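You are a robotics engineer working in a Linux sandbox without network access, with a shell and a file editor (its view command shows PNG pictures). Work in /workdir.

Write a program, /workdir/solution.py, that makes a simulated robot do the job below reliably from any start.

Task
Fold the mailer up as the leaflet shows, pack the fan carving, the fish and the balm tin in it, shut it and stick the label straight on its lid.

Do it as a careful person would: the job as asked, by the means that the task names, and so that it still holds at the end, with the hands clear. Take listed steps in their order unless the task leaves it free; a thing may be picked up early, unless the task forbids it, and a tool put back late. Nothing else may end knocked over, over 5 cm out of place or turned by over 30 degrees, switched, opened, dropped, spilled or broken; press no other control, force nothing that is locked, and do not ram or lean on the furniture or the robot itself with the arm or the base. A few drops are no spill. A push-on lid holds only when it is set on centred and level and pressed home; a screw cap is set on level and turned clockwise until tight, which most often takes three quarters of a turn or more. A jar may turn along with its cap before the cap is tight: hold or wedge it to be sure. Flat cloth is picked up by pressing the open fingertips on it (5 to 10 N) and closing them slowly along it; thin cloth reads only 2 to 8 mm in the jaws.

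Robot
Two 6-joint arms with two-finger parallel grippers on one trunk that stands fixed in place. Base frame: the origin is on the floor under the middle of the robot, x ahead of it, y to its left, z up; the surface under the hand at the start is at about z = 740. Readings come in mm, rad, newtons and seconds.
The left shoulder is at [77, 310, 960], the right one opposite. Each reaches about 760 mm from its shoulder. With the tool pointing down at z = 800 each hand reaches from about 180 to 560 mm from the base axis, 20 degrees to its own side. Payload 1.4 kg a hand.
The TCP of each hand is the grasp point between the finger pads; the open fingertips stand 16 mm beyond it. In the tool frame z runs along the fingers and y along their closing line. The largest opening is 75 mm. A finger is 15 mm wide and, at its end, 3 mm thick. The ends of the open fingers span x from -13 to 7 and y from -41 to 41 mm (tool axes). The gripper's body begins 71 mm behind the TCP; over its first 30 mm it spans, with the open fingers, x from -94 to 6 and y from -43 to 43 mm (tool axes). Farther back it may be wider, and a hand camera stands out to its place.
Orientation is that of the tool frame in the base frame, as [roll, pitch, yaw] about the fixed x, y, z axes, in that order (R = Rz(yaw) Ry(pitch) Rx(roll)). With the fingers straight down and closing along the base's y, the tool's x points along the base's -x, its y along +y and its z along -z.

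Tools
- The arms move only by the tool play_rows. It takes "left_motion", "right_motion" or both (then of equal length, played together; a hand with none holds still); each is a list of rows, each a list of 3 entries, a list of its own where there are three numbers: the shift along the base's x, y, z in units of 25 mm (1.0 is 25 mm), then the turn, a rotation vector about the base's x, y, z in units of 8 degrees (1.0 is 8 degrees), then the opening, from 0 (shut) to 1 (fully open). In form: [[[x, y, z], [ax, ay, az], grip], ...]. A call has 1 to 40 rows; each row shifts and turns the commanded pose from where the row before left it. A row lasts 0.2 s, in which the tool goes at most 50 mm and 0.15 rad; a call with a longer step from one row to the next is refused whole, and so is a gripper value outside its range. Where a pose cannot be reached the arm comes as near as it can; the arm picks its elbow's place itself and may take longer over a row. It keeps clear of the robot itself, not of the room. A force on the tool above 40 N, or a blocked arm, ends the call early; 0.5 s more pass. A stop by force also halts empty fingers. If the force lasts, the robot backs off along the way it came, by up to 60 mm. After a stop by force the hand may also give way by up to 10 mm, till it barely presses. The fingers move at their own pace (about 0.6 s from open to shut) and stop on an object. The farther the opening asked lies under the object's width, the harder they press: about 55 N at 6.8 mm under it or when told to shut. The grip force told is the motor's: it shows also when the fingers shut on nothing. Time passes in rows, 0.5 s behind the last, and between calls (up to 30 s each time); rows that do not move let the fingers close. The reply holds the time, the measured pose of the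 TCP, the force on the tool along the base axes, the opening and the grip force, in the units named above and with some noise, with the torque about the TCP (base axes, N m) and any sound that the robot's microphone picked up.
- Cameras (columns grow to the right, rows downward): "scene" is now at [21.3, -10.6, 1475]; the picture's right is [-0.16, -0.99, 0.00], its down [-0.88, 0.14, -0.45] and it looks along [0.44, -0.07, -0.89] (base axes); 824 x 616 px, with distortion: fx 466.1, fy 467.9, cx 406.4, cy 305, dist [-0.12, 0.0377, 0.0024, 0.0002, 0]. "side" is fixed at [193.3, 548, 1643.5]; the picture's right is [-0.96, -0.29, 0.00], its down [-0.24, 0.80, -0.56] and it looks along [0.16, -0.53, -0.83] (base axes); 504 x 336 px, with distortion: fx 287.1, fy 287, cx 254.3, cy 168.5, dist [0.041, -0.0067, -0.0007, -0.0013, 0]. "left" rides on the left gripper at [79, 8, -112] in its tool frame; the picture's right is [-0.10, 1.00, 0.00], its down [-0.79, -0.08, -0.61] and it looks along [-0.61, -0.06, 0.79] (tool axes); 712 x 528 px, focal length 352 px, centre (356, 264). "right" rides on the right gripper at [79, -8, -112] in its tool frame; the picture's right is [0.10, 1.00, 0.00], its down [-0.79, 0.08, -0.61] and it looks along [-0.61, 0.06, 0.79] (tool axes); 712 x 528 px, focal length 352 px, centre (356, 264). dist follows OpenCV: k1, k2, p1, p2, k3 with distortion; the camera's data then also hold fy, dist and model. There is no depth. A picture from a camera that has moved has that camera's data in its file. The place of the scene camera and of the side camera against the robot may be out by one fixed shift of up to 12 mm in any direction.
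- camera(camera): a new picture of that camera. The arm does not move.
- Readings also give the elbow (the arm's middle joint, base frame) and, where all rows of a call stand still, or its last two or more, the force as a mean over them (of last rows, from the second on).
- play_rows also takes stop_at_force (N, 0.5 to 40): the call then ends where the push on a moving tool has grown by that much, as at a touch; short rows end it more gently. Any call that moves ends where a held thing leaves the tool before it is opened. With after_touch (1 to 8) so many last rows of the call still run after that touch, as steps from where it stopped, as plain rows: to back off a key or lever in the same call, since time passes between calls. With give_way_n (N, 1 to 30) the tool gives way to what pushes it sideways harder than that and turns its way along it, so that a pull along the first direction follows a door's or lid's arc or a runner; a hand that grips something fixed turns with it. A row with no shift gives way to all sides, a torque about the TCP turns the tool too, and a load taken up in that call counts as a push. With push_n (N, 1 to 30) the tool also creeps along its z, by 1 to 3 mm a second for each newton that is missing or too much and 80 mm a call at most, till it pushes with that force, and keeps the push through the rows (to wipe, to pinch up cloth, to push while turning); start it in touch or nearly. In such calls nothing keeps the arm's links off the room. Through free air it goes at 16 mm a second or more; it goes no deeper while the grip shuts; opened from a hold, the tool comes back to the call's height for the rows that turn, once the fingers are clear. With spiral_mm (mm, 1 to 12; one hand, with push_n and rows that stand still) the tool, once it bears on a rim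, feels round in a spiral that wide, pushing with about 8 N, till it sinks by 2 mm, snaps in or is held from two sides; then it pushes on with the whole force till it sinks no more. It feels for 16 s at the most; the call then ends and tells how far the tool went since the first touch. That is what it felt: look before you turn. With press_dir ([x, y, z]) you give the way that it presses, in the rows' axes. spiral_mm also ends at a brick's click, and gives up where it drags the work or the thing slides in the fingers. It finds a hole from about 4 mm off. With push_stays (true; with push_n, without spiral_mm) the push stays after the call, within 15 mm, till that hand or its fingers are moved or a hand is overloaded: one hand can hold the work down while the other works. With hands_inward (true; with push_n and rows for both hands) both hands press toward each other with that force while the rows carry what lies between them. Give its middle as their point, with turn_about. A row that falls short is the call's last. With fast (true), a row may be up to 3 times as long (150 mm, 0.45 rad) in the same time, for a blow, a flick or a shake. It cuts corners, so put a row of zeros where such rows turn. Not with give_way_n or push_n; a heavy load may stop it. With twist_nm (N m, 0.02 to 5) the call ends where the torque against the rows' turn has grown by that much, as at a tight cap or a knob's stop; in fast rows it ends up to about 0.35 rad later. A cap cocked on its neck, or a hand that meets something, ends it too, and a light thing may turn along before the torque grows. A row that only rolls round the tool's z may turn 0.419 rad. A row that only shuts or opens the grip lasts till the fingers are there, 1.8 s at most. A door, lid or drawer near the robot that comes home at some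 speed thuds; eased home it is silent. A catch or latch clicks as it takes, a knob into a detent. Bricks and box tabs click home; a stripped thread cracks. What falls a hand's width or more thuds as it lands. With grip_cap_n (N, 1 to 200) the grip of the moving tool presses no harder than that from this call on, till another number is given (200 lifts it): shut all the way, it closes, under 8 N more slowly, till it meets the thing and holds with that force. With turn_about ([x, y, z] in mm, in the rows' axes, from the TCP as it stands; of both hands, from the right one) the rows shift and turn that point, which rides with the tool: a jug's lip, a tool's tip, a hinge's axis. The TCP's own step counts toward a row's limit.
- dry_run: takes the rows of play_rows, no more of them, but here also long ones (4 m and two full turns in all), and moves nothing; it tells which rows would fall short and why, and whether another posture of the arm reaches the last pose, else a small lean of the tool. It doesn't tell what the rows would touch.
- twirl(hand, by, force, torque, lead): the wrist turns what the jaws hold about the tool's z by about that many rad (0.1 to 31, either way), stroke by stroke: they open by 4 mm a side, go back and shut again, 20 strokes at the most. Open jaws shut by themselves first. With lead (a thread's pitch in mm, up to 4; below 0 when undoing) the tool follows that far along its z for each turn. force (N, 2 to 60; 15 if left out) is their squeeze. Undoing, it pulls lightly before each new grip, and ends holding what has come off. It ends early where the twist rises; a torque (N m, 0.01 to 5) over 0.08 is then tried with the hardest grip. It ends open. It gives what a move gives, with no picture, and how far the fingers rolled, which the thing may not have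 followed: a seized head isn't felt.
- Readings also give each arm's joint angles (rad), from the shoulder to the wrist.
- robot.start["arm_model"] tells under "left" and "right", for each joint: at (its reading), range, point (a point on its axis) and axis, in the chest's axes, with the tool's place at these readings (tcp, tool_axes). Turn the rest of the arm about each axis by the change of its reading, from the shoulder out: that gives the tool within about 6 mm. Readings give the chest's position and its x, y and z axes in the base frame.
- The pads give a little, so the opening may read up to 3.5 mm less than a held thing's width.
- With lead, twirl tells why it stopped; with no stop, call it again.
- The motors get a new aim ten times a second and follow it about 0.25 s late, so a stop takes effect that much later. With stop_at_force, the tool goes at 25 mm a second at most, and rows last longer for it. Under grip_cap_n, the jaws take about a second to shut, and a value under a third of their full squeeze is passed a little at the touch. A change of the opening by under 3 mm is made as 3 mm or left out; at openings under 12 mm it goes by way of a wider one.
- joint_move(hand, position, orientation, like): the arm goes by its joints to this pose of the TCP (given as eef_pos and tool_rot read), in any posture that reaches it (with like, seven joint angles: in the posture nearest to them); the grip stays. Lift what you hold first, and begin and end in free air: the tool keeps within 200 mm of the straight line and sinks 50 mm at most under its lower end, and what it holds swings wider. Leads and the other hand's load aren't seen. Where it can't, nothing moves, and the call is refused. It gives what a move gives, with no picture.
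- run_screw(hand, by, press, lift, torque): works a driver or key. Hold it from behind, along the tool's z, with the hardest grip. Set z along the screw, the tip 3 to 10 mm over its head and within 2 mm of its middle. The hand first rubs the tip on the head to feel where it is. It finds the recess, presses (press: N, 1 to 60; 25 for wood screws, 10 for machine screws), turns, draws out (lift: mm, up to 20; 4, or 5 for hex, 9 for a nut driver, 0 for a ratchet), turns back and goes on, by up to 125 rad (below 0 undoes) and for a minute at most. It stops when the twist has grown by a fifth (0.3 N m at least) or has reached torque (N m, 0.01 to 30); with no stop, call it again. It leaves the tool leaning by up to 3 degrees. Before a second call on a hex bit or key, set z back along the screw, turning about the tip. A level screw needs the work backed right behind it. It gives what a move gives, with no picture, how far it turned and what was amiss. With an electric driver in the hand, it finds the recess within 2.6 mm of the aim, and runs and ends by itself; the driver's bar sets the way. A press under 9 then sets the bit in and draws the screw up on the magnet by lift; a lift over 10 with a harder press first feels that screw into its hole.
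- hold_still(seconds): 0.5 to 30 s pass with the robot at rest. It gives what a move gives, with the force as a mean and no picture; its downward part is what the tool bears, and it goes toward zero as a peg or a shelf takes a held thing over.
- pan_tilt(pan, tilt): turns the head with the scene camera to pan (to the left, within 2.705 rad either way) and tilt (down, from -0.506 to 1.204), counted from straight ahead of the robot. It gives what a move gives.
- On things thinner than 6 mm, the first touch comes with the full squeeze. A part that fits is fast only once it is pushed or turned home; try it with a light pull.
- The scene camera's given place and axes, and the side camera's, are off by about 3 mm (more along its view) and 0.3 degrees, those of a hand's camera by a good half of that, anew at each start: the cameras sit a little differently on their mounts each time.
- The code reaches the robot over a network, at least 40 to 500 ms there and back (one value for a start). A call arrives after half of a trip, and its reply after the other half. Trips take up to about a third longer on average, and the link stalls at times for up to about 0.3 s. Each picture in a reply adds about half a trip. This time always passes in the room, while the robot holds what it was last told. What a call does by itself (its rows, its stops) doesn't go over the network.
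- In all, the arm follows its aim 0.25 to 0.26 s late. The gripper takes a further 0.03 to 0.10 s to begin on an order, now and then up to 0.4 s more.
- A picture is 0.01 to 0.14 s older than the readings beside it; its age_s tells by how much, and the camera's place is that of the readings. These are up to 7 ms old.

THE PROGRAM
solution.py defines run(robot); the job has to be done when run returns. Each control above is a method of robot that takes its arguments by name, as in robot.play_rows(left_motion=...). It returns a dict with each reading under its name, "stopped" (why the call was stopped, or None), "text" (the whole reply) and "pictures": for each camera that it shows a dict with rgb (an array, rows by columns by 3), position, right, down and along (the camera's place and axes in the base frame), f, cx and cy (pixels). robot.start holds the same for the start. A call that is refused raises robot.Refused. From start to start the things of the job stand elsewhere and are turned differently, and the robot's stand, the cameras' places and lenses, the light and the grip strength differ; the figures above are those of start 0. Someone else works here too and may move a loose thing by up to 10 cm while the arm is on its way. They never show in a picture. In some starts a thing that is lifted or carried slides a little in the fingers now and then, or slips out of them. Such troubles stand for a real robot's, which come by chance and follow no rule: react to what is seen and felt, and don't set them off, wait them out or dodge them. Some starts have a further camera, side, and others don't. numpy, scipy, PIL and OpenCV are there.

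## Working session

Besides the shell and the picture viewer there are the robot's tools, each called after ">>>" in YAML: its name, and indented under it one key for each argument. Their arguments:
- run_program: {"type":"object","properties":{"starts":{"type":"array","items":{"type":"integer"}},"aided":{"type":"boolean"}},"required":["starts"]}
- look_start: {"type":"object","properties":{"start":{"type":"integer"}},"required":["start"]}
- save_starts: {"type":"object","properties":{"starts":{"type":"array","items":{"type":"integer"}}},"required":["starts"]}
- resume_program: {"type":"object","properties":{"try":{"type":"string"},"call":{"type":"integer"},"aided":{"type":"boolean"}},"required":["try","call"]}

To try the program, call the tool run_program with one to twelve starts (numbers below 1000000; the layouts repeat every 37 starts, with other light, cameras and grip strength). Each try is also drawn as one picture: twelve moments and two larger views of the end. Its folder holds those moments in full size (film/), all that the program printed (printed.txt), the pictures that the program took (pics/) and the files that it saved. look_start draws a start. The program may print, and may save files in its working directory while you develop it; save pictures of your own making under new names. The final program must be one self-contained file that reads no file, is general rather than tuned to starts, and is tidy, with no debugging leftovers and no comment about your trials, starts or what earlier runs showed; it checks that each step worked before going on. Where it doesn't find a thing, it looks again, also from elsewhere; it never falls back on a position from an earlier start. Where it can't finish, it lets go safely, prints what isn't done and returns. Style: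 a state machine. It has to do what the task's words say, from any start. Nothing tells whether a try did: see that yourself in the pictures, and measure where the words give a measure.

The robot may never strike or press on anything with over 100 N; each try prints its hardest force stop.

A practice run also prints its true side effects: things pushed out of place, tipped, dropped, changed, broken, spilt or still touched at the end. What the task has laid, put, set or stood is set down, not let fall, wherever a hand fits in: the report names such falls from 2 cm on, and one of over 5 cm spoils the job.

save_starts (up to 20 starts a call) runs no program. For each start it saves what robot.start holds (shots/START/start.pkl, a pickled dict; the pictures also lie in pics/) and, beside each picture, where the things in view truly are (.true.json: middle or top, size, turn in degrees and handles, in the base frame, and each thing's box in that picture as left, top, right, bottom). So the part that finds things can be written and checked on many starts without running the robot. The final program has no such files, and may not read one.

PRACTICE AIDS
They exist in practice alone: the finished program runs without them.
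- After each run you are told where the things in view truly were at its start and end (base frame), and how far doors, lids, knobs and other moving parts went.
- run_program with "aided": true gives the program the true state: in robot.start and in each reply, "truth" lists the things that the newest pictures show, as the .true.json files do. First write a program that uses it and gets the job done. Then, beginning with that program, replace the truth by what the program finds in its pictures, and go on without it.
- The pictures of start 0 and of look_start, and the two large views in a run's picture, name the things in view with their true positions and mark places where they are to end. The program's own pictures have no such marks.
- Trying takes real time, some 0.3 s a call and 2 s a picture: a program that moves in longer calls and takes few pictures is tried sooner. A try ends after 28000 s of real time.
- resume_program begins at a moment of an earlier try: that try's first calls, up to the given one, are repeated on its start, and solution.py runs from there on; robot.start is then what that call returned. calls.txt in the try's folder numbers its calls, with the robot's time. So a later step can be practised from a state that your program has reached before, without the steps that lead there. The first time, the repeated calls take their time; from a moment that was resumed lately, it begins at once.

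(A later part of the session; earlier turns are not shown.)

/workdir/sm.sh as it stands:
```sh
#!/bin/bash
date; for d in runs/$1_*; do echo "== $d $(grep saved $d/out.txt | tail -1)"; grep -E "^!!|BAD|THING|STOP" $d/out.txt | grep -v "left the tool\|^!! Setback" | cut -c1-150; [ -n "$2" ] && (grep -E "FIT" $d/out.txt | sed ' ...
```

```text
truly, parts that move: mailer right front ear turns from 90 (shut) to 0 (open) degrees: -0 at the start, -0 to 172 on the way, 89.6 at the end; mailer front wall turns from 90 (shut) to 0 (open) degrees: 0 at the start, 0 to 89.6 on the way, 89.4 at the end; mailer right outer wall turns from 90 (shut) to 0 (open) degrees: 0 at the start, 0 to 90.4 on the way, 89.6 at the end; mailer right wall top turns from 90 (shut) to 0 (open) degrees: 0 at the start, -0.5 to 90.7 on the way, 89.3 at the end; mailer right inner wall turns from 90 (shut) to 0 (open) degrees: 0 at the start, 0 to 140.1 on the way, 90.1 at the end; mailer right back ear turns from 90 (shut) to 0 (open) degrees: 0 at the start, 0 to 172 on the way, 89.6 at the end; mailer back wall turns from 90 (shut) to 0 (open) degrees: -0 at the start, -0 to 92.2 on the way, 90.7 at the end; mailer left front ear turns from 90 (shut) to 0 (open) degrees: -0 at the start, -0 to 172 on the way, 89.6 at the end
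The mailer is packed, shut and labelled.

start 122: the program ran to its end; ended at 921 s after 858 calls; force stops 0; side effects: none; picture: runs/092_start122/film.png
truly, at the start (base frame, mm): mailer middle [323.0, -18.0, 741.0], turned -86.0 degrees; fan carving middle [499.0, 306.0, 757.0], turned -95.0 degrees; mailer inside top [327.0, -17.0, 743.0], turned -86.0 degrees; fish middle [419.0, 314.0, 757.0], turned -95.0 degrees; balm tin middle [339.0, 320.0, 757.0], turned -95.0 degrees; label middle [414.0, -325.0, 815.0], turned -92.0 degrees; mailer left inner wall middle [308.0, 196.0, 741.0], turned to 0.0 degrees (shut 90.0, open 0.0); mailer left wall top middle [311.0, 157.0, 741.0], turned to 0.0 degrees (shut 90.0, open 0.0); mailer left outer wall middle [314.0, 117.0, 741.0], turned to 0.0 degrees (shut 90.0, open 0.0); mailer front wall middle [225.0, -24.0, 741.0], turned to 0.0 degrees (shut 90.0, open 0.0); order board middle [419.0, 313.0, 744.0], turned -95.0 degrees; mailer left back ear middle [411.0, 111.0, 741.0], turned to 0.0 degrees (shut 90.0, open 0.0); mailer right front ear middle [235.0, -146.0, 741.0], turned to -0.0 degrees (shut 90.0, open 0.0); mailer right outer wall middle [332.0, -152.0, 741.0], turned to 0.0 degrees (shut 90.0, open 0.0); mailer left front ear middle [218.0, 98.0, 741.0], turned to -0.0 degrees (shut 90.0, open 0.0); mailer back wall middle [421.0, -11.0, 741.0], turned to -0.0 degrees (shut 90.0, open 0.0)
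truly, at the end (base frame, mm): mailer middle [355.0, 11.0, 741.0], turned -91.0 degrees; fan carving middle [350.0, -31.0, 751.0], turned -20.0 degrees; mailer inside top [359.0, 11.0, 743.0], turned -91.0 degrees; fish middle [351.0, 22.0, 751.0], turned -4.0 degrees; balm tin middle [356.0, 64.0, 751.0], turned -96.0 degrees; label middle [355.0, -10.0, 814.0], turned -91.0 degrees; yellow duster middle [258.0, 466.0, 758.0], its own corners [[168.0, 504.0, 741.0], [149.0, 459.0, 741.0], [348.0, 465.0, 741.0], [298.0, 535.0, 743.0]], 31% lying open; label feeder middle [452.0, -326.0, 777.0], turned -92.0 degrees; blue duster middle [484.0, 474.0, 755.0], its own corners [[460.0, 467.0, 746.0], [415.0, 442.0, 741.0], [594.0, 445.0, 741.0], [590.0, 570.0, 741.0]], 35% lying open; order board middle [419.0, 313.0, 744.0], turned -95.0 degrees; green t-shirt middle [608.0, -510.0, 784.0], its own corners (two of the hem, then the upper outer ends) [[600.0, -416.0, 743.0], [627.0, -520.0, 742.0], [479.0, -429.0, 752.0], [667.0, -441.0, 741.0]], the middle of its top edge [576.0, -620.0, 744.0], 12% lying open; mailer left wall top middle [357.0, 106.0, 815.0], turned to 86.8 degrees (shut 90.0, open 0.0); mailer left front ear middle [323.0, 107.0, 777.0], turned to 89.6 degrees (shut 90.0, open 0.0); mailer left outer wall middle [357.0, 109.0, 778.0], turned to 89.6 degrees (shut 90.0, open 0.0); mailer left inner wall middle [357.0, 102.0, 779.0], turned to 92.6 degrees (shut 90.0, open 0.0); mailer left lid wing middle [358.0, 95.0, 785.0], turned to 96.4 degrees (shut 90.0, open 0.0)
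truly, parts that move: mailer left inner wall turns from 90 (shut) to 0 (open) degrees: 0 at the start, 0 to 137.5 on the way, 92.6 at the end; mailer left wall top turns from 90 (shut) to 0 (open) degrees: 0 at the start, 0 to 90.5 on the way, 86.8 at the end; mailer left outer wall turns from 90 (shut) to 0 (open) degrees: 0 at the start, 0 to 90.4 on the way, 89.6 at the end; mailer front wall turns from 90 (shut) to 0 (open) degrees: 0 at the start, 0 to 90.3 on the way, 89.4 at the end; mailer left back ear turns from 90 (shut) to 0 (open) degrees: 0 at the start, 0 to 172 on the way, 89.6 at the end; mailer right front ear turns from 90 (shut) to 0 (open) degrees: -0 at the start, -0 to 172 on the way, 89.6 at the end; mailer right outer wall turns from 90 (shut) to 0 (open) degrees: 0 at the start, 0 to 90.4 on the way, 89.6 at the end; mailer left front ear turns from 90 (shut) to 0 (open) degrees: -0 at the start, -0 to 172 on the way, 89.6 at the end
The mailer is packed, shut and labelled.

start 1: the program ran to its end; ended at 1060 s after 980 calls; force stops 0; side effects: none; picture: runs/092_start1/film.png
truly, at the start (base frame, mm): mailer middle [426.0, -71.0, 741.0], turned -103.0 degrees; fan carving middle [613.0, 255.0, 757.0], turned -94.0 degrees; mailer inside top [429.0, -72.0, 743.0], turned -103.0 degrees; fish middle [533.0, 262.0, 757.0], turned -94.0 degrees; balm tin middle [453.0, 266.0, 757.0], turned -94.0 degrees; label middle [514.0, -388.0, 815.0], turned -91.0 degrees; mailer right front ear middle [304.0, -170.0, 741.0], turned to -0.0 degrees (shut 90.0, open 0.0); mailer front wall middle [330.0, -50.0, 741.0], turned to 0.0 degrees (shut 90.0, open 0.0); mailer right outer wall middle [396.0, -203.0, 741.0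], turned to 0.0 degrees (shut 90.0, open 0.0); mailer right wall top middle [387.0, -242.0, 741.0], turned to 0.0 degrees (shut 90.0, open 0.0); yellow duster middle [358.0, 416.0, 758.0], its own corners [[268.0, 454.0, 741.0], [249.0, 409.0, 741.0], [448.0, 415.0, 741.0], [398.0, 485.0, 743.0]], 31% lying open; mailer right inner wall middle [379.0, -280.0, 741.0], turned to 0.0 degrees (shut 90.0, open 0.0); mailer left front ear middle [358.0, 69.0, 741.0], turned to -0.0 degrees (shut 90.0, open 0.0); mailer right back ear middle [493.0, -212.0, 741.0], turned to 0.0 degrees (shut 90.0, open 0.0); mailer back wall middle [521.0, -93.0, 741.0], turned to -0.0 degrees (shut 90.0, open 0.0); mailer left outer wall middle [455.0, 60.0, 741.0], turned to 0.0 degrees (shut 90.0, open 0.0)
truly, at the end (base frame, mm): mailer middle [336.0, -6.0, 741.0], turned -93.0 degrees; fan carving middle [340.0, -45.0, 751.0], turned -27.0 degrees; mailer inside top [340.0, -6.0, 743.0], turned -93.0 degrees; fish middle [338.0, 5.0, 751.0], turned -7.0 degrees; balm tin middle [339.0, 46.0, 751.0], turned -97.0 degrees; label middle [341.0, -412.0, 740.0], turned 36.0 degrees; yellow duster middle [358.0, 416.0, 758.0], its own corners [[268.0, 454.0, 741.0], [249.0, 409.0, 741.0], [448.0, 415.0, 741.0], [398.0, 485.0, 743.0]], 31% lying open; label feeder middle [552.0, -388.0, 777.0], turned -91.0 degrees; blue duster middle [584.0, 424.0, 755.0], its own corners [[560.0, 417.0, 746.0], [515.0, 392.0, 741.0], [694.0, 395.0, 741.0], [690.0, 520.0, 741.0]], 35% lying open; order board middle [533.0, 261.0, 744.0], turned -94.0 degrees; mailer left wall top middle [340.0, 89.0, 815.0], turned to 84.9 degrees (shut 90.0, open 0.0); mailer left front ear middle [306.0, 91.0, 777.0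], turned to 89.6 degrees (shut 90.0, open 0.0); mailer left outer wall middle [340.0, 93.0, 778.0], turned to 89.6 degrees (shut 90.0, open 0.0); mailer left inner wall middle [340.0, 85.0, 779.0], turned to 94.5 degrees (shut 90.0, open 0.0); mailer left lid wing middle [341.0, 78.0, 785.0], turned to 96.9 degrees (shut 90.0, open 0.0); mailer right wall top middle [332.0, -101.0, 815.0], turned to 88.3 degrees (shut 90.0, open 0.0)
truly, parts that move: mailer right front ear turns from 90 (shut) to 0 (open) degrees: -0 at the start, -0 to 172 on the way, 89.6 at the end; mailer front wall turns from 90 (shut) to 0 (open) degrees: 0 at the start, 0 to 90 on the way, 89.3 at the end; mailer right outer wall turns from 90 (shut) to 0 (open) degrees: 0 at the start, -0.1 to 90.4 on the way, 89.6 at the end; mailer right wall top turns from 90 (shut) to 0 (open) degrees: 0 at the start, -0.1 to 90.1 on the way, 88.3 at the end; mailer right inner wall turns from 90 (shut) to 0 (open) degrees: 0 at the start, 0 to 138.4 on the way, 91.2 at the end; mailer left front ear turns from 90 (shut) to 0 (open) degrees: -0 at the start, -0 to 171.1 on the way, 89.6 at the end; mailer right back ear turns from 90 (shut) to 0 (open) degrees: 0 at the start, 0 to 172 on the way, 89.6 at the end; mailer back wall turns from 90 (shut) to 0 (open) degrees: -0 at the start, -0 to 91.1 on the way, 91 at the end
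Setback in stick_label: the label is not in the fingers
Setback in fetch_label: the label is not where it was
Setback in fetch_label: the label is not in sight
Setback in fetch_label: the label is not in sight
Setback in fetch_label: the label is not in sight

start 17: the program ran to its end; ended at 1040 s after 950 calls; force stops 0; side effects: none; picture: runs/092_start17/film.png
truly, at the start (base frame, mm): mailer middle [350.0, -71.0, 741.0], turned -56.0 degrees; fan carving middle [609.0, 252.0, 757.0], turned -95.0 degrees; mailer inside top [354.0, -69.0, 743.0], turned -56.0 degrees; fish middle [529.0, 260.0, 757.0], turned -95.0 degrees; balm tin middle [449.0, 265.0, 757.0], turned -95.0 degrees; label middle [509.0, -395.0, 815.0], turned -85.0 degrees; mailer front wall middle [270.0, -127.0, 741.0], turned to 0.0 degrees (shut 90.0, open 0.0); mailer right front ear middle [340.0, -227.0, 741.0], turned to -0.0 degrees (shut 90.0, open 0.0); mailer right outer wall middle [427.0, -183.0, 741.0], turned to 0.0 degrees (shut 90.0, open 0.0); mailer left front ear middle [201.0, -25.0, 741.0], turned to -0.0 degrees (shut 90.0, open 0.0); yellow duster middle [358.0, 416.0, 758.0], its own corners [[268.0, 454.0, 741.0], [249.0, 409.0, 741.0], [448.0, 415.0, 741.0], [398.0, 485.0, 743.0]], 31% lying open; mailer right wall top middle [449.0, -216.0, 741.0], turned to 0.0 degrees (shut 90.0, open 0.0); mailer back wall middle [431.0, -16.0, 741.0], turned to -0.0 degrees (shut 90.0, open 0.0); mailer left outer wall middle [274.0, 40.0, 741.0], turned to 0.0 degrees (shut 90.0, open 0.0); mailer right back ear middle [499.0, -118.0, 741.0], turned to 0.0 degrees (shut 90.0, open 0.0); mailer right inner wall middle [471.0, -248.0, 741.0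], turned to 0.0 degrees (shut 90.0, open 0.0)
truly, at the end (base frame, mm): mailer middle [348.0, -9.0, 741.0], turned -94.0 degrees; fan carving middle [352.0, -48.0, 751.0], turned -27.0 degrees; mailer inside top [352.0, -10.0, 743.0], turned -94.0 degrees; fish middle [355.0, 4.0, 751.0], turned -4.0 degrees; balm tin middle [355.0, 44.0, 751.0], turned -99.0 degrees; label middle [348.0, -29.0, 815.0], turned -94.0 degrees; yellow duster middle [358.0, 416.0, 758.0], its own corners [[268.0, 454.0, 741.0], [249.0, 409.0, 741.0], [448.0, 415.0, 741.0], [398.0, 485.0, 743.0]], 31% lying open; label feeder middle [547.0, -392.0, 777.0], turned -85.0 degrees; blue duster middle [583.0, 424.0, 755.0], its own corners [[560.0, 417.0, 746.0], [515.0, 392.0, 741.0], [694.0, 396.0, 741.0], [690.0, 520.0, 741.0]], 35% lying open; order board middle [529.0, 258.0, 744.0], turned -95.0 degrees; mailer right wall top middle [341.0, -104.0, 815.0], turned to 88.4 degrees (shut 90.0, open 0.0); mailer left wall top middle [355.0, 85.0, 815.0], turned to 84.7 degrees (shut 90.0, open 0.0); mailer right outer wall middle [341.0, -108.0, 778.0], turned to 89.6 degrees (shut 90.0, open 0.0); mailer left front ear middle [321.0, 88.0, 777.0], turned to 89.6 degrees (shut 90.0, open 0.0); mailer right front ear middle [307.0, -102.0, 777.0], turned to 89.6 degrees (shut 90.0, open 0.0); mailer left outer wall middle [356.0, 89.0, 778.0], turned to 89.6 degrees (shut 90.0, open 0.0)
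truly, parts that move: mailer front wall turns from 90 (shut) to 0 (open) degrees: 0 at the start, 0 to 90.6 on the way, 89.4 at the end; mailer right front ear turns from 90 (shut) to 0 (open) degrees: -0 at the start, -0 to 172 on the way, 89.6 at the end; mailer right outer wall turns from 90 (shut) to 0 (open) degrees: 0 at the start, -0.1 to 90.4 on the way, 89.6 at the end; mailer left front ear turns from 90 (shut) to 0 (open) degrees: -0 at the start, -0 to 172 on the way, 89.6 at the end; mailer right wall top turns from 90 (shut) to 0 (open) degrees: 0 at the start, -0.5 to 90.5 on the way, 88.4 at the end; mailer back wall turns from 90 (shut) to 0 (open) degrees: -0 at the start, -0 to 92.2 on the way, 90.7 at the end; mailer left outer wall turns from 90 (shut) to 0 (open) degrees: 0 at the start, 0 to 90.4 on the way, 89.6 at the end; mailer right back ear turns from 90 (shut) to 0 (open) degrees: 0 at the start, 0 to 172 on the way, 89.6 at the end
The mailer is packed, shut and labelled.

start 124: the program ran to its end; ended at 893 s after 879 calls; force stops 0; side effects: none; picture: runs/092_start124/film.png
truly, at the start (base frame, mm): mailer middle [376.0, -68.0, 741.0], turned -93.0 degrees; fan carving middle [598.0, 264.0, 757.0], turned -91.0 degrees; mailer inside top [380.0, -68.0, 743.0], turned -93.0 degrees; fish middle [518.0, 266.0, 757.0], turned -91.0 degrees; balm tin middle [438.0, 266.0, 757.0], turned -91.0 degrees; label middle [512.0, -362.0, 815.0], turned -92.0 degrees; mailer front wall middle [278.0, -62.0, 741.0], turned to 0.0 degrees (shut 90.0, open 0.0); mailer right front ear middle [272.0, -185.0, 741.0], turned to -0.0 degrees (shut 90.0, open 0.0); mailer left front ear middle [286.0, 60.0, 741.0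], turned to -0.0 degrees (shut 90.0, open 0.0); yellow duster middle [358.0, 416.0, 758.0], its own corners [[268.0, 454.0, 741.0], [249.0, 409.0, 741.0], [448.0, 415.0, 741.0], [398.0, 485.0, 743.0]], 31% lying open; mailer right outer wall middle [368.0, -203.0, 741.0], turned to 0.0 degrees (shut 90.0, open 0.0); mailer left outer wall middle [384.0, 67.0, 741.0], turned to 0.0 degrees (shut 90.0, open 0.0); mailer right wall top middle [365.0, -243.0, 741.0], turned to 0.0 degrees (shut 90.0, open 0.0); mailer left wall top middle [386.0, 106.0, 741.0], turned to 0.0 degrees (shut 90.0, open 0.0); mailer back wall middle [474.0, -74.0, 741.0], turned to -0.0 degrees (shut 90.0, open 0.0); mailer right inner wall middle [363.0, -282.0, 741.0], turned to 0.0 degrees (shut 90.0, open 0.0)
truly, at the end (base frame, mm): mailer middle [353.0, -7.0, 741.0], turned -92.0 degrees; fan carving middle [356.0, -47.0, 751.0], turned -22.0 degrees; mailer inside top [357.0, -7.0, 743.0], turned -92.0 degrees; fish middle [359.0, 6.0, 751.0], turned -1.0 degrees; balm tin middle [355.0, 47.0, 751.0], turned -92.0 degrees; label middle [363.0, -27.0, 815.0], turned -92.0 degrees; yellow duster middle [358.0, 416.0, 758.0], its own corners [[268.0, 454.0, 741.0], [249.0, 409.0, 741.0], [448.0, 415.0, 741.0], [398.0, 485.0, 743.0]], 31% lying open; label feeder middle [550.0, -363.0, 777.0], turned -92.0 degrees; blue duster middle [583.0, 424.0, 755.0], its own corners [[560.0, 417.0, 746.0], [515.0, 392.0, 741.0], [694.0, 396.0, 741.0], [690.0, 520.0, 741.0]], 35% lying open; order board middle [518.0, 265.0, 744.0], turned -91.0 degrees; mailer right wall top middle [350.0, -102.0, 815.0], turned to 89.1 degrees (shut 90.0, open 0.0); mailer left wall top middle [356.0, 88.0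, 815.0], turned to 85.0 degrees (shut 90.0, open 0.0); mailer right outer wall middle [350.0, -105.0, 778.0], turned to 89.6 degrees (shut 90.0, open 0.0); mailer left front ear middle [322.0, 89.0, 777.0], turned to 89.6 degrees (shut 90.0, open 0.0); mailer right front ear middle [316.0, -101.0, 777.0], turned to 89.6 degrees (shut 90.0, open 0.0); mailer left outer wall middle [356.0, 92.0, 778.0], turned to 89.6 degrees (shut 90.0, open 0.0)
truly, parts that move: mailer front wall turns from 90 (shut) to 0 (open) degrees: 0 at the start, 0 to 91.1 on the way, 89.4 at the end; mailer right front ear turns from 90 (shut) to 0 (open) degrees: -0 at the start, -0 to 172 on the way, 89.6 at the end; mailer left front ear turns from 90 (shut) to 0 (open) degrees: -0 at the start, -0 to 172 on the way, 89.6 at the end; mailer right outer wall turns from 90 (shut) to 0 (open) degrees: 0 at the start, -0.1 to 90.4 on the way, 89.6 at the end; mailer left outer wall turns from 90 (shut) to 0 (open) degrees: 0 at the start, 0 to 90.4 on the way, 89.6 at the end; mailer right wall top turns from 90 (shut) to 0 (open) degrees: 0 at the start, -0.4 to 90.7 on the way, 89.1 at the end; mailer left wall top turns from 90 (shut) to 0 (open) degrees: 0 at the start, 0 to 90.7 on the way, 85 at the end; mailer back wall turns from 90 (shut) to 0 (open) degrees: -0 at the start, -0 to 92.2 on the way, 90.7 at the end
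The mailer is packed, shut and labelled.

start 125: the program ran to its end; ended at 1071 s after 985 calls; force stops 0; side effects: none; picture: runs/092_start125/film.png
truly, at the start (base frame, mm): mailer middle [281.0, -20.0, 741.0], turned -86.0 degrees; fan carving middle [524.0, 304.0, 757.0], turned -94.0 degrees; mailer inside top [285.0, -19.0, 743.0], turned -86.0 degrees; fish middle [445.0, 310.0, 757.0], turned -94.0 degrees; balm tin middle [365.0, 315.0, 757.0], turned -94.0 degrees; label middle [411.0, -349.0, 815.0], turned -86.0 degrees; order board middle [445.0, 310.0, 744.0], turned -94.0 degrees; mailer front wall middle [184.0, -27.0, 741.0], turned to 0.0 degrees (shut 90.0, open 0.0); mailer right outer wall middle [292.0, -154.0, 741.0], turned to 0.0 degrees (shut 90.0, open 0.0); mailer back wall middle [379.0, -12.0, 741.0], turned to -0.0 degrees (shut 90.0, open 0.0); mailer right front ear middle [194.0, -150.0, 741.0], turned to -0.0 degrees (shut 90.0, open 0.0); mailer left inner wall middle [264.0, 194.0, 741.0], turned to 0.0 degrees (shut 90.0, open 0.0); mailer left back ear middle [368.0, 110.0, 741.0], turned to 0.0 degrees (shut 90.0, open 0.0); mailer right back ear middle [387.0, -134.0, 741.0], turned to 0.0 degrees (shut 90.0, open 0.0); mailer right wall top middle [295.0, -194.0, 741.0], turned to 0.0 degrees (shut 90.0, open 0.0); mailer left wall top middle [267.0, 155.0, 741.0], turned to 0.0 degrees (shut 90.0, open 0.0)
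truly, at the end (base frame, mm): mailer middle [344.0, 9.0, 741.0], turned -89.0 degrees; fan carving middle [357.0, -28.0, 751.0], turned -19.0 degrees; mailer inside top [348.0, 9.0, 743.0], turned -89.0 degrees; fish middle [352.0, 20.0, 751.0], turned 3.0 degrees; balm tin middle [341.0, 60.0, 751.0], turned -92.0 degrees; label middle [338.0, -12.0, 814.0], turned -87.0 degrees; yellow duster middle [258.0, 466.0, 758.0], its own corners [[168.0, 504.0, 741.0], [149.0, 459.0, 741.0], [348.0, 465.0, 741.0], [298.0, 535.0, 743.0]], 31% lying open; label feeder middle [449.0, -347.0, 777.0], turned -86.0 degrees; blue duster middle [483.0, 474.0, 755.0], its own corners [[460.0, 467.0, 746.0], [415.0, 442.0, 741.0], [594.0, 446.0, 741.0], [590.0, 570.0, 741.0]], 35% lying open; order board middle [445.0, 309.0, 744.0], turned -94.0 degrees; green t-shirt middle [608.0, -509.0, 784.0], its own corners (two of the hem, then the upper outer ends) [[600.0, -416.0, 743.0], [627.0, -520.0, 742.0], [479.0, -429.0, 752.0], [667.0, -441.0, 741.0]], the middle of its top edge [576.0, -620.0, 744.0], 12% lying open; mailer left wall top middle [342.0, 104.0, 815.0], turned to 85.2 degrees (shut 90.0, open 0.0); mailer left outer wall middle [342.0, 107.0, 778.0], turned to 89.6 degrees (shut 90.0, open 0.0); mailer left front ear middle [308.0, 103.0, 777.0], turned to 89.6 degrees (shut 90.0, open 0.0); mailer left inner wall middle [342.0, 100.0, 779.0], turned to 94.2 degrees (shut 90.0, open 0.0); mailer left back ear middle [375.0, 104.0, 776.0], turned to 89.6 degrees (shut 90.0, open 0.0)
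truly, parts that move: mailer front wall turns from 90 (shut) to 0 (open) degrees: 0 at the start, 0 to 90.9 on the way, 89.4 at the end; mailer right outer wall turns from 90 (shut) to 0 (open) degrees: 0 at the start, 0 to 90.4 on the way, 89.6 at the end; mailer back wall turns from 90 (shut) to 0 (open) degrees: -0 at the start, -0 to 92.2 on the way, 90.7 at the end; mailer right front ear turns from 90 (shut) to 0 (open) degrees: -0 at the start, -0 to 172 on the way, 89.6 at the end; mailer left inner wall turns from 90 (shut) to 0 (open) degrees: 0 at the start, 0 to 136.2 on the way, 94.2 at the end; mailer left back ear turns from 90 (shut) to 0 (open) degrees: 0 at the start, 0 to 171.3 on the way, 89.6 at the end; mailer right back ear turns from 90 (shut) to 0 (open) degrees: 0 at the start, 0 to 172 on the way, 89.6 at the end; mailer right wall top turns from 90 (shut) to 0 (open) degrees: 0 at the start, -1.7 to 90.6 on the way, 88.8 at the end
Setback in pack: the fan carving is not between the fingers
The mailer is packed, shut and labelled.

start 126: the program ran to its end; ended at 931 s after 892 calls; force stops 0; side effects: none; picture: runs/092_start126/film.png
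truly, at the start (base frame, mm): mailer middle [365.0, -67.0, 741.0], turned -85.0 degrees; fan carving middle [550.0, 265.0, 757.0], turned -90.0 degrees; mailer inside top [369.0, -67.0, 743.0], turned -85.0 degrees; fish middle [470.0, 266.0, 757.0], turned -90.0 degrees; balm tin middle [390.0, 265.0, 757.0], turned -90.0 degrees; label middle [465.0, -369.0, 815.0], turned -75.0 degrees; mailer left inner wall middle [345.0, 146.0, 741.0], turned to 0.0 degrees (shut 90.0, open 0.0); mailer front wall middle [268.0, -76.0, 741.0], turned to 0.0 degrees (shut 90.0, open 0.0); mailer left wall top middle [349.0, 107.0, 741.0], turned to 0.0 degrees (shut 90.0, open 0.0); mailer left outer wall middle [353.0, 67.0, 741.0], turned to 0.0 degrees (shut 90.0, open 0.0); mailer right front ear middle [280.0, -198.0, 741.0], turned to -0.0 degrees (shut 90.0, open 0.0); mailer right outer wall middle [378.0, -201.0, 741.0], turned to 0.0 degrees (shut 90.0, open 0.0); order board middle [470.0, 265.0, 744.0], turned -90.0 degrees; mailer back wall middle [463.0, -58.0, 741.0], turned to -0.0 degrees (shut 90.0, open 0.0); mailer left front ear middle [258.0, 46.0, 741.0], turned to -0.0 degrees (shut 90.0, open 0.0); mailer left back ear middle [450.0, 64.0, 741.0], turned to 0.0 degrees (shut 90.0, open 0.0)
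truly, at the end (base frame, mm): mailer middle [342.0, -3.0, 741.0], turned -93.0 degrees; fan carving middle [351.0, -43.0, 751.0], turned -18.0 degrees; mailer inside top [346.0, -4.0, 743.0], turned -93.0 degrees; fish middle [346.0, 5.0, 751.0], turned -7.0 degrees; balm tin middle [347.0, 47.0, 751.0], turned -94.0 degrees; label middle [342.0, -22.0, 814.0], turned -90.0 degrees; yellow duster middle [308.0, 416.0, 758.0], its own corners [[218.0, 454.0, 741.0], [199.0, 409.0, 741.0], [398.0, 415.0, 741.0], [348.0, 485.0, 743.0]], 31% lying open; label feeder middle [502.0, -359.0, 777.0], turned -75.0 degrees; blue duster middle [533.0, 424.0, 755.0], its own corners [[510.0, 417.0, 746.0], [465.0, 392.0, 741.0], [644.0, 396.0, 741.0], [640.0, 520.0, 741.0]], 35% lying open; order board middle [470.0, 265.0, 744.0], turned -90.0 degrees; mailer left wall top middle [347.0, 92.0, 815.0], turned to 84.5 degrees (shut 90.0, open 0.0); mailer right wall top middle [337.0, -98.0, 815.0], turned to 88.9 degrees (shut 90.0, open 0.0); mailer left front ear middle [313.0, 93.0, 777.0], turned to 89.6 degrees (shut 90.0, open 0.0); mailer left outer wall middle [347.0, 95.0, 778.0], turned to 89.7 degrees (shut 90.0, open 0.0); mailer right outer wall middle [337.0, -102.0, 778.0], turned to 89.6 degrees (shut 90.0, open 0.0); mailer left inner wall middle [347.0, 88.0, 779.0], turned to 95.0 degrees (shut 90.0, open 0.0)
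truly, parts that move: mailer left inner wall turns from 90 (shut) to 0 (open) degrees: 0 at the start, 0 to 140.4 on the way, 95 at the end; mailer front wall turns from 90 (shut) to 0 (open) degrees: 0 at the start, 0 to 91.1 on the way, 89.5 at the end; mailer left wall top turns from 90 (shut) to 0 (open) degrees: 0 at the start, -0.3 to 90.1 on the way, 84.5 at the end; mailer left outer wall turns from 90 (shut) to 0 (open) degrees: 0 at the start, -0.1 to 90.4 on the way, 89.7 at the end; mailer right front ear turns from 90 (shut) to 0 (open) degrees: -0 at the start, -0 to 172 on the way, 89.6 at the end; mailer right outer wall turns from 90 (shut) to 0 (open) degrees: 0 at the start, 0 to 90.4 on the way, 89.6 at the end; mailer back wall turns from 90 (shut) to 0 (open) degrees: -0 at the start, -0 to 92.2 on the way, 90.7 at the end; mailer left front ear turns from 90 (shut) to 0 (open) degrees: -0 at the start, -0 to 172 on the way, 89.6 at the end
The mailer is packed, shut and labelled.

start 127: the program ran to its end; ended at 1065 s after 980 calls; force stops 0; side effects: none; picture: runs/092_start127/film.png
truly, at the start (base frame, mm): mailer middle [290.0, -20.0, 741.0], turned -90.0 degrees; fan carving middle [500.0, 315.0, 757.0], turned -90.0 degrees; mailer inside top [294.0, -20.0, 743.0], turned -90.0 degrees; fish middle [420.0, 316.0, 757.0], turned -90.0 degrees; balm tin middle [340.0, 315.0, 757.0], turned -90.0 degrees; label middle [414.0, -314.0, 815.0], turned -84.0 degrees; mailer front wall middle [192.0, -20.0, 741.0], turned to 0.0 degrees (shut 90.0, open 0.0); mailer right outer wall middle [290.0, -155.0, 741.0], turned to 0.0 degrees (shut 90.0, open 0.0); mailer left inner wall middle [290.0, 194.0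, 741.0], turned to 0.0 degrees (shut 90.0, open 0.0); mailer right front ear middle [193.0, -143.0, 741.0], turned to -0.0 degrees (shut 90.0, open 0.0); mailer left wall top middle [290.0, 155.0, 741.0], turned to 0.0 degrees (shut 90.0, open 0.0); mailer left outer wall middle [290.0, 115.0, 741.0], turned to 0.0 degrees (shut 90.0, open 0.0); mailer back wall middle [388.0, -20.0, 741.0], turned to -0.0 degrees (shut 90.0, open 0.0); mailer right wall top middle [290.0, -195.0, 741.0], turned to 0.0 degrees (shut 90.0, open 0.0); mailer right back ear middle [387.0, -142.0, 741.0], turned to 0.0 degrees (shut 90.0, open 0.0); mailer left front ear middle [193.0, 103.0, 741.0], turned to -0.0 degrees (shut 90.0, open 0.0)
truly, at the end (base frame, mm): mailer middle [355.0, 8.0, 741.0], turned -93.0 degrees; fan carving middle [362.0, -31.0, 751.0], turned -20.0 degrees; mailer inside top [359.0, 7.0, 743.0], turned -93.0 degrees; fish middle [364.0, 18.0, 751.0], turned -1.0 degrees; balm tin middle [361.0, 60.0, 751.0], turned -93.0 degrees; label middle [360.0, -13.0, 814.0], turned -92.0 degrees; yellow duster middle [258.0, 466.0, 758.0], its own corners [[168.0, 504.0, 741.0], [149.0, 459.0, 741.0], [348.0, 465.0, 741.0], [298.0, 535.0, 743.0]], 31% lying open; order board middle [420.0, 315.0, 744.0], turned -90.0 degrees; blue duster middle [483.0, 474.0, 755.0], its own corners [[460.0, 467.0, 746.0], [415.0, 442.0, 741.0], [594.0, 446.0, 741.0], [590.0, 570.0, 741.0]], 35% lying open; label feeder middle [452.0, -309.0, 777.0], turned -84.0 degrees; green t-shirt middle [608.0, -509.0, 784.0], its own corners (two of the hem, then the upper outer ends) [[600.0, -416.0, 743.0], [627.0, -520.0, 742.0], [479.0, -429.0, 752.0], [667.0, -441.0, 741.0]], the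 middle of its top edge [576.0, -620.0, 744.0], 12% lying open; mailer left wall top middle [360.0, 103.0, 815.0], turned to 85.8 degrees (shut 90.0, open 0.0); mailer left front ear middle [326.0, 104.0, 777.0], turned to 89.6 degrees (shut 90.0, open 0.0); mailer left outer wall middle [360.0, 106.0, 778.0], turned to 89.6 degrees (shut 90.0, open 0.0); mailer left inner wall middle [360.0, 99.0, 779.0], turned to 93.6 degrees (shut 90.0, open 0.0); mailer left lid wing middle [361.0, 91.0, 785.0], turned to 97.1 degrees (shut 90.0, open 0.0)
truly, parts that move: mailer front wall turns from 90 (shut) to 0 (open) degrees: 0 at the start, 0 to 89.6 on the way, 89.4 at the end; mailer right outer wall turns from 90 (shut) to 0 (open) degrees: 0 at the start, 0 to 90.4 on the way, 89.6 at the end; mailer left inner wall turns from 90 (shut) to 0 (open) degrees: 0 at the start, 0 to 139.2 on the way, 93.6 at the end; mailer right front ear turns from 90 (shut) to 0 (open) degrees: -0 at the start, -0 to 170.7 on the way, 89.6 at the end; mailer left wall top turns from 90 (shut) to 0 (open) degrees: 0 at the start, -1.7 to 90.1 on the way, 85.8 at the end; mailer left outer wall turns from 90 (shut) to 0 (open) degrees: 0 at the start, 0 to 90.4 on the way, 89.6 at the end; mailer back wall turns from 90 (shut) to 0 (open) degrees: -0 at the start, -0 to 92.2 on the way, 90.7 at the end; mailer right wall top turns from 90 (shut) to 0 (open) degrees: 0 at the start, -1.7 to 90.9 on the way, 89.3 at the end
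The mailer is packed, shut and labelled.

start 128: the program ran to its end; ended at 1441 s after 1036 calls; force stops 0; side effects: none; picture: runs/092_start128/film.png
truly, at the start (base frame, mm): mailer middle [350.0, -71.0, 741.0], turned -56.0 degrees; fan carving middle [609.0, 252.0, 757.0], turned -95.0 degrees; mailer inside top [354.0, -69.0, 743.0], turned -56.0 degrees; fish middle [529.0, 260.0, 757.0], turned -95.0 degrees; balm tin middle [449.0, 265.0, 757.0], turned -95.0 degrees; label middle [509.0, -395.0, 815.0], turned -85.0 degrees; mailer front wall middle [270.0, -127.0, 741.0], turned to 0.0 degrees (shut 90.0, open 0.0); yellow duster middle [358.0, 416.0, 758.0], its own corners [[268.0, 454.0, 741.0], [249.0, 409.0, 741.0], [448.0, 415.0, 741.0], [398.0, 485.0, 743.0]], 31% lying open; mailer back wall middle [431.0, -16.0, 741.0], turned to -0.0 degrees (shut 90.0, open 0.0); mailer left outer wall middle [274.0, 40.0, 741.0], turned to 0.0 degrees (shut 90.0, open 0.0); mailer left front ear middle [201.0, -25.0, 741.0], turned to -0.0 degrees (shut 90.0, open 0.0); mailer right outer wall middle [427.0, -183.0, 741.0], turned to 0.0 degrees (shut 90.0, open 0.0); mailer right front ear middle [340.0, -227.0, 741.0], turned to -0.0 degrees (shut 90.0, open 0.0); mailer left back ear middle [361.0, 84.0, 741.0], turned to 0.0 degrees (shut 90.0, open 0.0); mailer left wall top middle [251.0, 73.0, 741.0], turned to 0.0 degrees (shut 90.0, open 0.0); mailer right back ear middle [499.0, -118.0, 741.0], turned to 0.0 degrees (shut 90.0, open 0.0)
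truly, at the end (base frame, mm): mailer middle [347.0, 0.0, 741.0], turned -92.0 degrees; fan carving middle [355.0, -42.0, 751.0], turned -24.0 degrees; mailer inside top [351.0, 0.0, 743.0], turned -92.0 degrees; fish middle [351.0, 12.0, 751.0], turned -3.0 degrees; balm tin middle [351.0, 51.0, 751.0], turned -98.0 degrees; label middle [345.0, -19.0, 814.0], turned -92.0 degrees; yellow duster middle [358.0, 416.0, 758.0], its own corners [[268.0, 454.0, 741.0], [249.0, 409.0, 741.0], [448.0, 415.0, 741.0], [398.0, 485.0, 743.0]], 31% lying open; label feeder middle [547.0, -392.0, 777.0], turned -85.0 degrees; blue duster middle [583.0, 424.0, 755.0], its own corners [[560.0, 417.0, 746.0], [515.0, 392.0, 741.0], [694.0, 396.0, 741.0], [690.0, 520.0, 741.0]], 35% lying open; order board middle [529.0, 258.0, 744.0], turned -95.0 degrees; mailer right wall top middle [343.0, -95.0, 815.0], turned to 88.2 degrees (shut 90.0, open 0.0); mailer right outer wall middle [343.0, -98.0, 778.0], turned to 89.6 degrees (shut 90.0, open 0.0); mailer right front ear middle [309.0, -93.0, 777.0], turned to 89.6 degrees (shut 90.0, open 0.0); mailer left wall top middle [350.0, 96.0, 815.0], turned to 84.5 degrees (shut 90.0, open 0.0); mailer right inner wall middle [343.0, -91.0, 779.0], turned to 91.3 degrees (shut 90.0, open 0.0); mailer right back ear middle [376.0, -96.0, 776.0], turned to 89.6 degrees (shut 90.0, open 0.0)
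truly, parts that move: mailer front wall turns from 90 (shut) to 0 (open) degrees: 0 at the start, 0 to 90.7 on the way, 89.5 at the end; mailer back wall turns from 90 (shut) to 0 (open) degrees: -0 at the start, -0 to 92.2 on the way, 90.7 at the end; mailer left outer wall turns from 90 (shut) to 0 (open) degrees: 0 at the start, -0.1 to 90.4 on the way, 89.7 at the end; mailer left front ear turns from 90 (shut) to 0 (open) degrees: -0 at the start, -0 to 172 on the way, 89.6 at the end; mailer right outer wall turns from 90 (shut) to 0 (open) degrees: 0 at the start, -0.1 to 90.4 on the way, 89.6 at the end; mailer right front ear turns from 90 (shut) to 0 (open) degrees: -0 at the start, -0 to 172 on the way, 89.6 at the end; mailer left back ear turns from 90 (shut) to 0 (open) degrees: 0 at the start, 0 to 172 on the way, 89.6 at the end; mailer left wall top turns from 90 (shut) to 0 (open) degrees: 0 at the start, -0.4 to 90.1 on the way, 84.5 at the end
Setback in pack: stopped in row 5 (left hand): the held thing left the tool; the commanded pose is now the measured one
The mailer is packed, shut and labelled.

start 129: the program ran to its end; ended at 985 s after 939 calls; force stops 0; side effects: none; picture: runs/092_start129/film.png
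truly, at the start (base frame, mm): mailer middle [376.0, -73.0, 741.0], turned -101.0 degrees; fan carving middle [620.0, 252.0, 757.0], turned -93.0 degrees; mailer inside top [380.0, -74.0, 743.0], turned -101.0 degrees; fish middle [540.0, 257.0, 757.0], turned -93.0 degrees; balm tin middle [460.0, 260.0, 757.0], turned -93.0 degrees; label middle [512.0, -385.0, 815.0], turned -90.0 degrees; yellow duster middle [358.0, 416.0, 758.0], its own corners [[268.0, 454.0, 741.0], [249.0, 409.0, 741.0], [448.0, 415.0, 741.0], [398.0, 485.0, 743.0]], 31% lying open; mailer right front ear middle [257.0, -174.0, 741.0], turned to -0.0 degrees (shut 90.0, open 0.0); mailer front wall middle [280.0, -53.0, 741.0], turned to 0.0 degrees (shut 90.0, open 0.0); mailer right outer wall middle [349.0, -205.0, 741.0], turned to 0.0 degrees (shut 90.0, open 0.0); mailer right wall top middle [341.0, -244.0, 741.0], turned to 0.0 degrees (shut 90.0, open 0.0); mailer right inner wall middle [333.0, -283.0, 741.0], turned to 0.0 degrees (shut 90.0, open 0.0); mailer left front ear middle [306.0, 67.0, 741.0], turned to -0.0 degrees (shut 90.0, open 0.0); mailer right back ear middle [446.0, -212.0, 741.0], turned to 0.0 degrees (shut 90.0, open 0.0); blue duster middle [584.0, 424.0, 755.0], its own corners [[560.0, 417.0, 746.0], [515.0, 392.0, 741.0], [694.0, 395.0, 741.0], [690.0, 520.0, 741.0]], 35% lying open; mailer back wall middle [472.0, -92.0, 741.0], turned to -0.0 degrees (shut 90.0, open 0.0)
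truly, at the end (base frame, mm): mailer middle [349.0, -9.0, 741.0], turned -93.0 degrees; fan carving middle [355.0, -50.0, 751.0], turned -23.0 degrees; mailer inside top [353.0, -9.0, 743.0], turned -93.0 degrees; fish middle [356.0, 3.0, 751.0], turned -5.0 degrees; balm tin middle [353.0, 45.0, 751.0], turned -95.0 degrees; label middle [353.0, -28.0, 814.0], turned -93.0 degrees; yellow duster middle [358.0, 416.0, 758.0], its own corners [[268.0, 454.0, 741.0], [249.0, 409.0, 741.0], [448.0, 415.0, 741.0], [398.0, 485.0, 743.0]], 31% lying open; label feeder middle [550.0, -385.0, 777.0], turned -90.0 degrees; blue duster middle [584.0, 424.0, 755.0], its own corners [[560.0, 417.0, 746.0], [515.0, 392.0, 741.0], [694.0, 395.0, 741.0], [690.0, 520.0, 741.0]], 35% lying open; mailer right wall top middle [344.0, -104.0, 815.0], turned to 88.5 degrees (shut 90.0, open 0.0); order board middle [540.0, 256.0, 744.0], turned -93.0 degrees; mailer right outer wall middle [344.0, -107.0, 778.0], turned to 89.6 degrees (shut 90.0, open 0.0); mailer right front ear middle [310.0, -102.0, 777.0], turned to 89.6 degrees (shut 90.0, open 0.0); mailer right inner wall middle [344.0, -100.0, 779.0], turned to 90.9 degrees (shut 90.0, open 0.0); mailer right back ear middle [377.0, -106.0, 776.0], turned to 89.6 degrees (shut 90.0, open 0.0); mailer right lid wing middle [346.0, -90.0, 786.0], turned to 103.1 degrees (shut 90.0, open 0.0)
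truly, parts that move: mailer right front ear turns from 90 (shut) to 0 (open) degrees: -0 at the start, -0 to 172 on the way, 89.6 at the end; mailer front wall turns from 90 (shut) to 0 (open) degrees: 0 at the start, 0 to 91.1 on the way, 89.4 at the end; mailer right outer wall turns from 90 (shut) to 0 (open) degrees: 0 at the start, 0 to 90.4 on the way, 89.6 at the end; mailer right wall top turns from 90 (shut) to 0 (open) degrees: 0 at the start, -0.5 to 90.1 on the way, 88.5 at the end; mailer right inner wall turns from 90 (shut) to 0 (open) degrees: 0 at the start, 0 to 139.8 on the way, 90.9 at the end; mailer left front ear turns from 90 (shut) to 0 (open) degrees: -0 at the start, -0 to 167.5 on the way, 89.6 at the end; mailer right back ear turns from 90 (shut) to 0 (open) degrees: 0 at the start, 0 to 172 on the way, 89.6 at the end; mailer back wall turns from 90 (shut) to 0 (open) degrees: -0 at the start, -0 to 92.2 on the way, 90.9 at the end
The mailer is packed, shut and labelled.
```

```bash
cd /workdir && ./sm.sh 092 | head -80; ls runs 2>/dev/null | tail -3; ls
```

```text
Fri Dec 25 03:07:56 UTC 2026
== runs/092_start1 == saved 980 -> recover t1060
461 LOC 375 -47 2 moved [-1.5 -1.5] err [ 1.6 -4.2 -0.9] [48] BADLOC
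   THING fan carving [  4.1 -37.6] yaw 65.7 tilt 0 [743.0, 759.0] 
   THING fish [ 0.6 10.3] yaw 85.7 tilt 0 [743.0, 760.0] 
   THING balm tin [ 0.2 51.3] yaw -5.3 tilt 0 [743.0, 759.0] 
!! too many
== runs/092_start109 == saved 887 -> None t975
   THING fan carving [ 13.  -34.7] yaw 72.7 tilt 0 [743.0, 759.0] 
   THING fish [11.2 12.3] yaw 93.7 tilt 0 [743.0, 760.0] 
   THING balm tin [ 3.5 52.2] yaw -0.3 tilt 0 [743.0, 759.0] 
   THING label [  2.9 -20. ] yaw -0.0 tilt 2 [813.0, 816.0] 
!! The mailer is packed, shut and labelled.
== runs/092_start122 == saved 858 -> None t921
   THING fan carving [ -5.  -39.9] yaw 72.0 tilt 0 [743.0, 759.0] 
   THING fish [-5.  12.1] yaw 87.0 tilt 0 [743.0, 760.0] 
   THING balm tin [ 0.  53.1] yaw -6.0 tilt 0 [743.0, 759.0] 
   THING label [  0.4 -20.9] yaw 0.2 tilt 2 [812.0, 816.0] 
!! The mailer is packed, shut and labelled.
== runs/092_start124 == saved 879 -> None t893
   THING fan carving [  3.2 -38.1] yaw 69.3 tilt 0 [743.0, 759.0] 
   THING fish [ 5.6 12.9] yaw 90.3 tilt 0 [743.0, 760.0] 
   THING balm tin [ 0.2 52.8] yaw -0.7 tilt 0 [743.0, 759.0] 
   THING label [ 10.6 -19.7] yaw -0.6 tilt 2 [813.0, 817.0] 
!! The mailer is packed, shut and labelled.
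== runs/092_start125 == saved 985 -> None t1071
   THING fan carving [ 11.5 -35.5] yaw 69.8 tilt 0 [743.0, 759.0] 
   THING fish [ 8.  11.5] yaw 91.8 tilt 0 [743.0, 760.0] 
   THING balm tin [-2.5 50.7] yaw -4.2 tilt 0 [743.0, 759.0] 
   THING label [ -6.4 -20.7] yaw 1.3 tilt 2 [812.0, 816.0] 
!! The mailer is packed, shut and labelled.
== runs/092_start126 == saved 892 -> None t930
   THING fan carving [  8.3 -38.9] yaw 74.2 tilt 0 [743.0, 759.0] 
   THING fish [1.2 9.1] yaw 86.2 tilt 0 [743.0, 760.0] 
   THING balm tin [ 0.1 50.1] yaw -0.8 tilt 0 [743.0, 759.0] 
   THING label [  1. -19.] yaw 3.1 tilt 2 [813.0, 816.0] 
!! The mailer is packed, shut and labelled.
== runs/092_start127 == saved 980 -> None t1065
   THING fan carving [  8.  -35.9] yaw 73.0 tilt 0 [743.0, 759.0] 
   THING fish [ 7.  12.1] yaw 92.0 tilt 0 [743.0, 760.0] 
   THING balm tin [ 2.  52.1] yaw 0.0 tilt 0 [743.0, 759.0] 
   THING label [  6.3 -20.6] yaw 1.1 tilt 2 [812.0, 816.0] 
!! The mailer is packed, shut and labelled.
== runs/092_start128 == saved 1036 -> None t1440
   THING fan carving [  8.3 -39.8] yaw 67.1 tilt 0 [743.0, 759.0] 
   THING fish [ 3.6 12.1] yaw 88.1 tilt 0 [743.0, 760.0] 
   THING balm tin [ 1.2 52.1] yaw -5.9 tilt 0 [743.0, 759.0] 
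   THING label [ -1.2 -19.2] yaw -0.4 tilt 2 [813.0, 816.0] 
!! The mailer is packed, shut and labelled.
== runs/092_start129 == saved 939 -> None t984
   THING fan carving [  6.2 -38.8] yaw 69.3 tilt 0 [743.0, 759.0] 
   THING fish [ 4.4 13.1] yaw 86.3 tilt 0 [743.0, 760.0] 
   THING balm tin [-0.2 53.1] yaw -3.7 tilt 0 [743.0, 759.0] 
   THING label [  5.  -18.9] yaw -0.6 tilt 2 [812.0, 816.0] 
!! The mailer is packed, shut and labelled.
== runs/092_start17 == saved 950 -> None t1040
   THING fan carving [  5.1 -36.6] yaw 66.7 tilt 0 [743.0, 759.0] 
   THING fish [ 4.  13.4] yaw 89.7 tilt 0 [743.0, 760.0] 
   THING balm tin [ 1.1 53.4] yaw -5.3 tilt 0 [743.0, 759.0] 
   THING label [  1.2 -19.6] yaw -0.2 tilt 2 [813.0, 816.0] 
!! The mailer is packed, shut and labelled.
== runs/092_start32 == saved 1206 -> None t1340
396 FIT right inner=6/-0 BADFIT;
   THING fan carving [ 14.7 -34.6] yaw 72.0 tilt 0 [743.0, 759.0] 
   THING fish [10.4 11.3] yaw 95.0 tilt 0 [743.0, 760.0] 
   THING balm tin [ 1.4 49.1] yaw 1.0 tilt 0 [743.0, 759.0] 
   THING label [ -1.  -21.2] yaw -0.6 tilt 2 [813.0, 816.0] 
!! The mailer is packed, shut and labelled.
== runs/092_start35 == saved 913 -> None t1288
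   THING fan carving [  8.5 -38.7] yaw 73.8 tilt 0 [743.0, 759.0] 
   THING fish [ 8.6 10.3] yaw 90.8 tilt 0 [743.0, 760.0] 
   THING balm tin [ 2.8 50.2] yaw -0.2 tilt 0 [743.0, 759.0] 
   THING label [ -0.7 -18.6] yaw -0.1 tilt 2 [813.0, 816.0] 
!! The mailer is packed, shut and labelled.
092_start17
092_start32
092_start35
an.py
dev
ed.py
eh.py
f.sh
l.sh
lab.py
lk.sh
lk2.py
m.py
mk.py
o.sh
old
pics
pin.py
ps.py
runs
shots
sm.sh
solution.py
src
ss.py
st.py
start0
th.py
tool_sheet.py
wing.py
```

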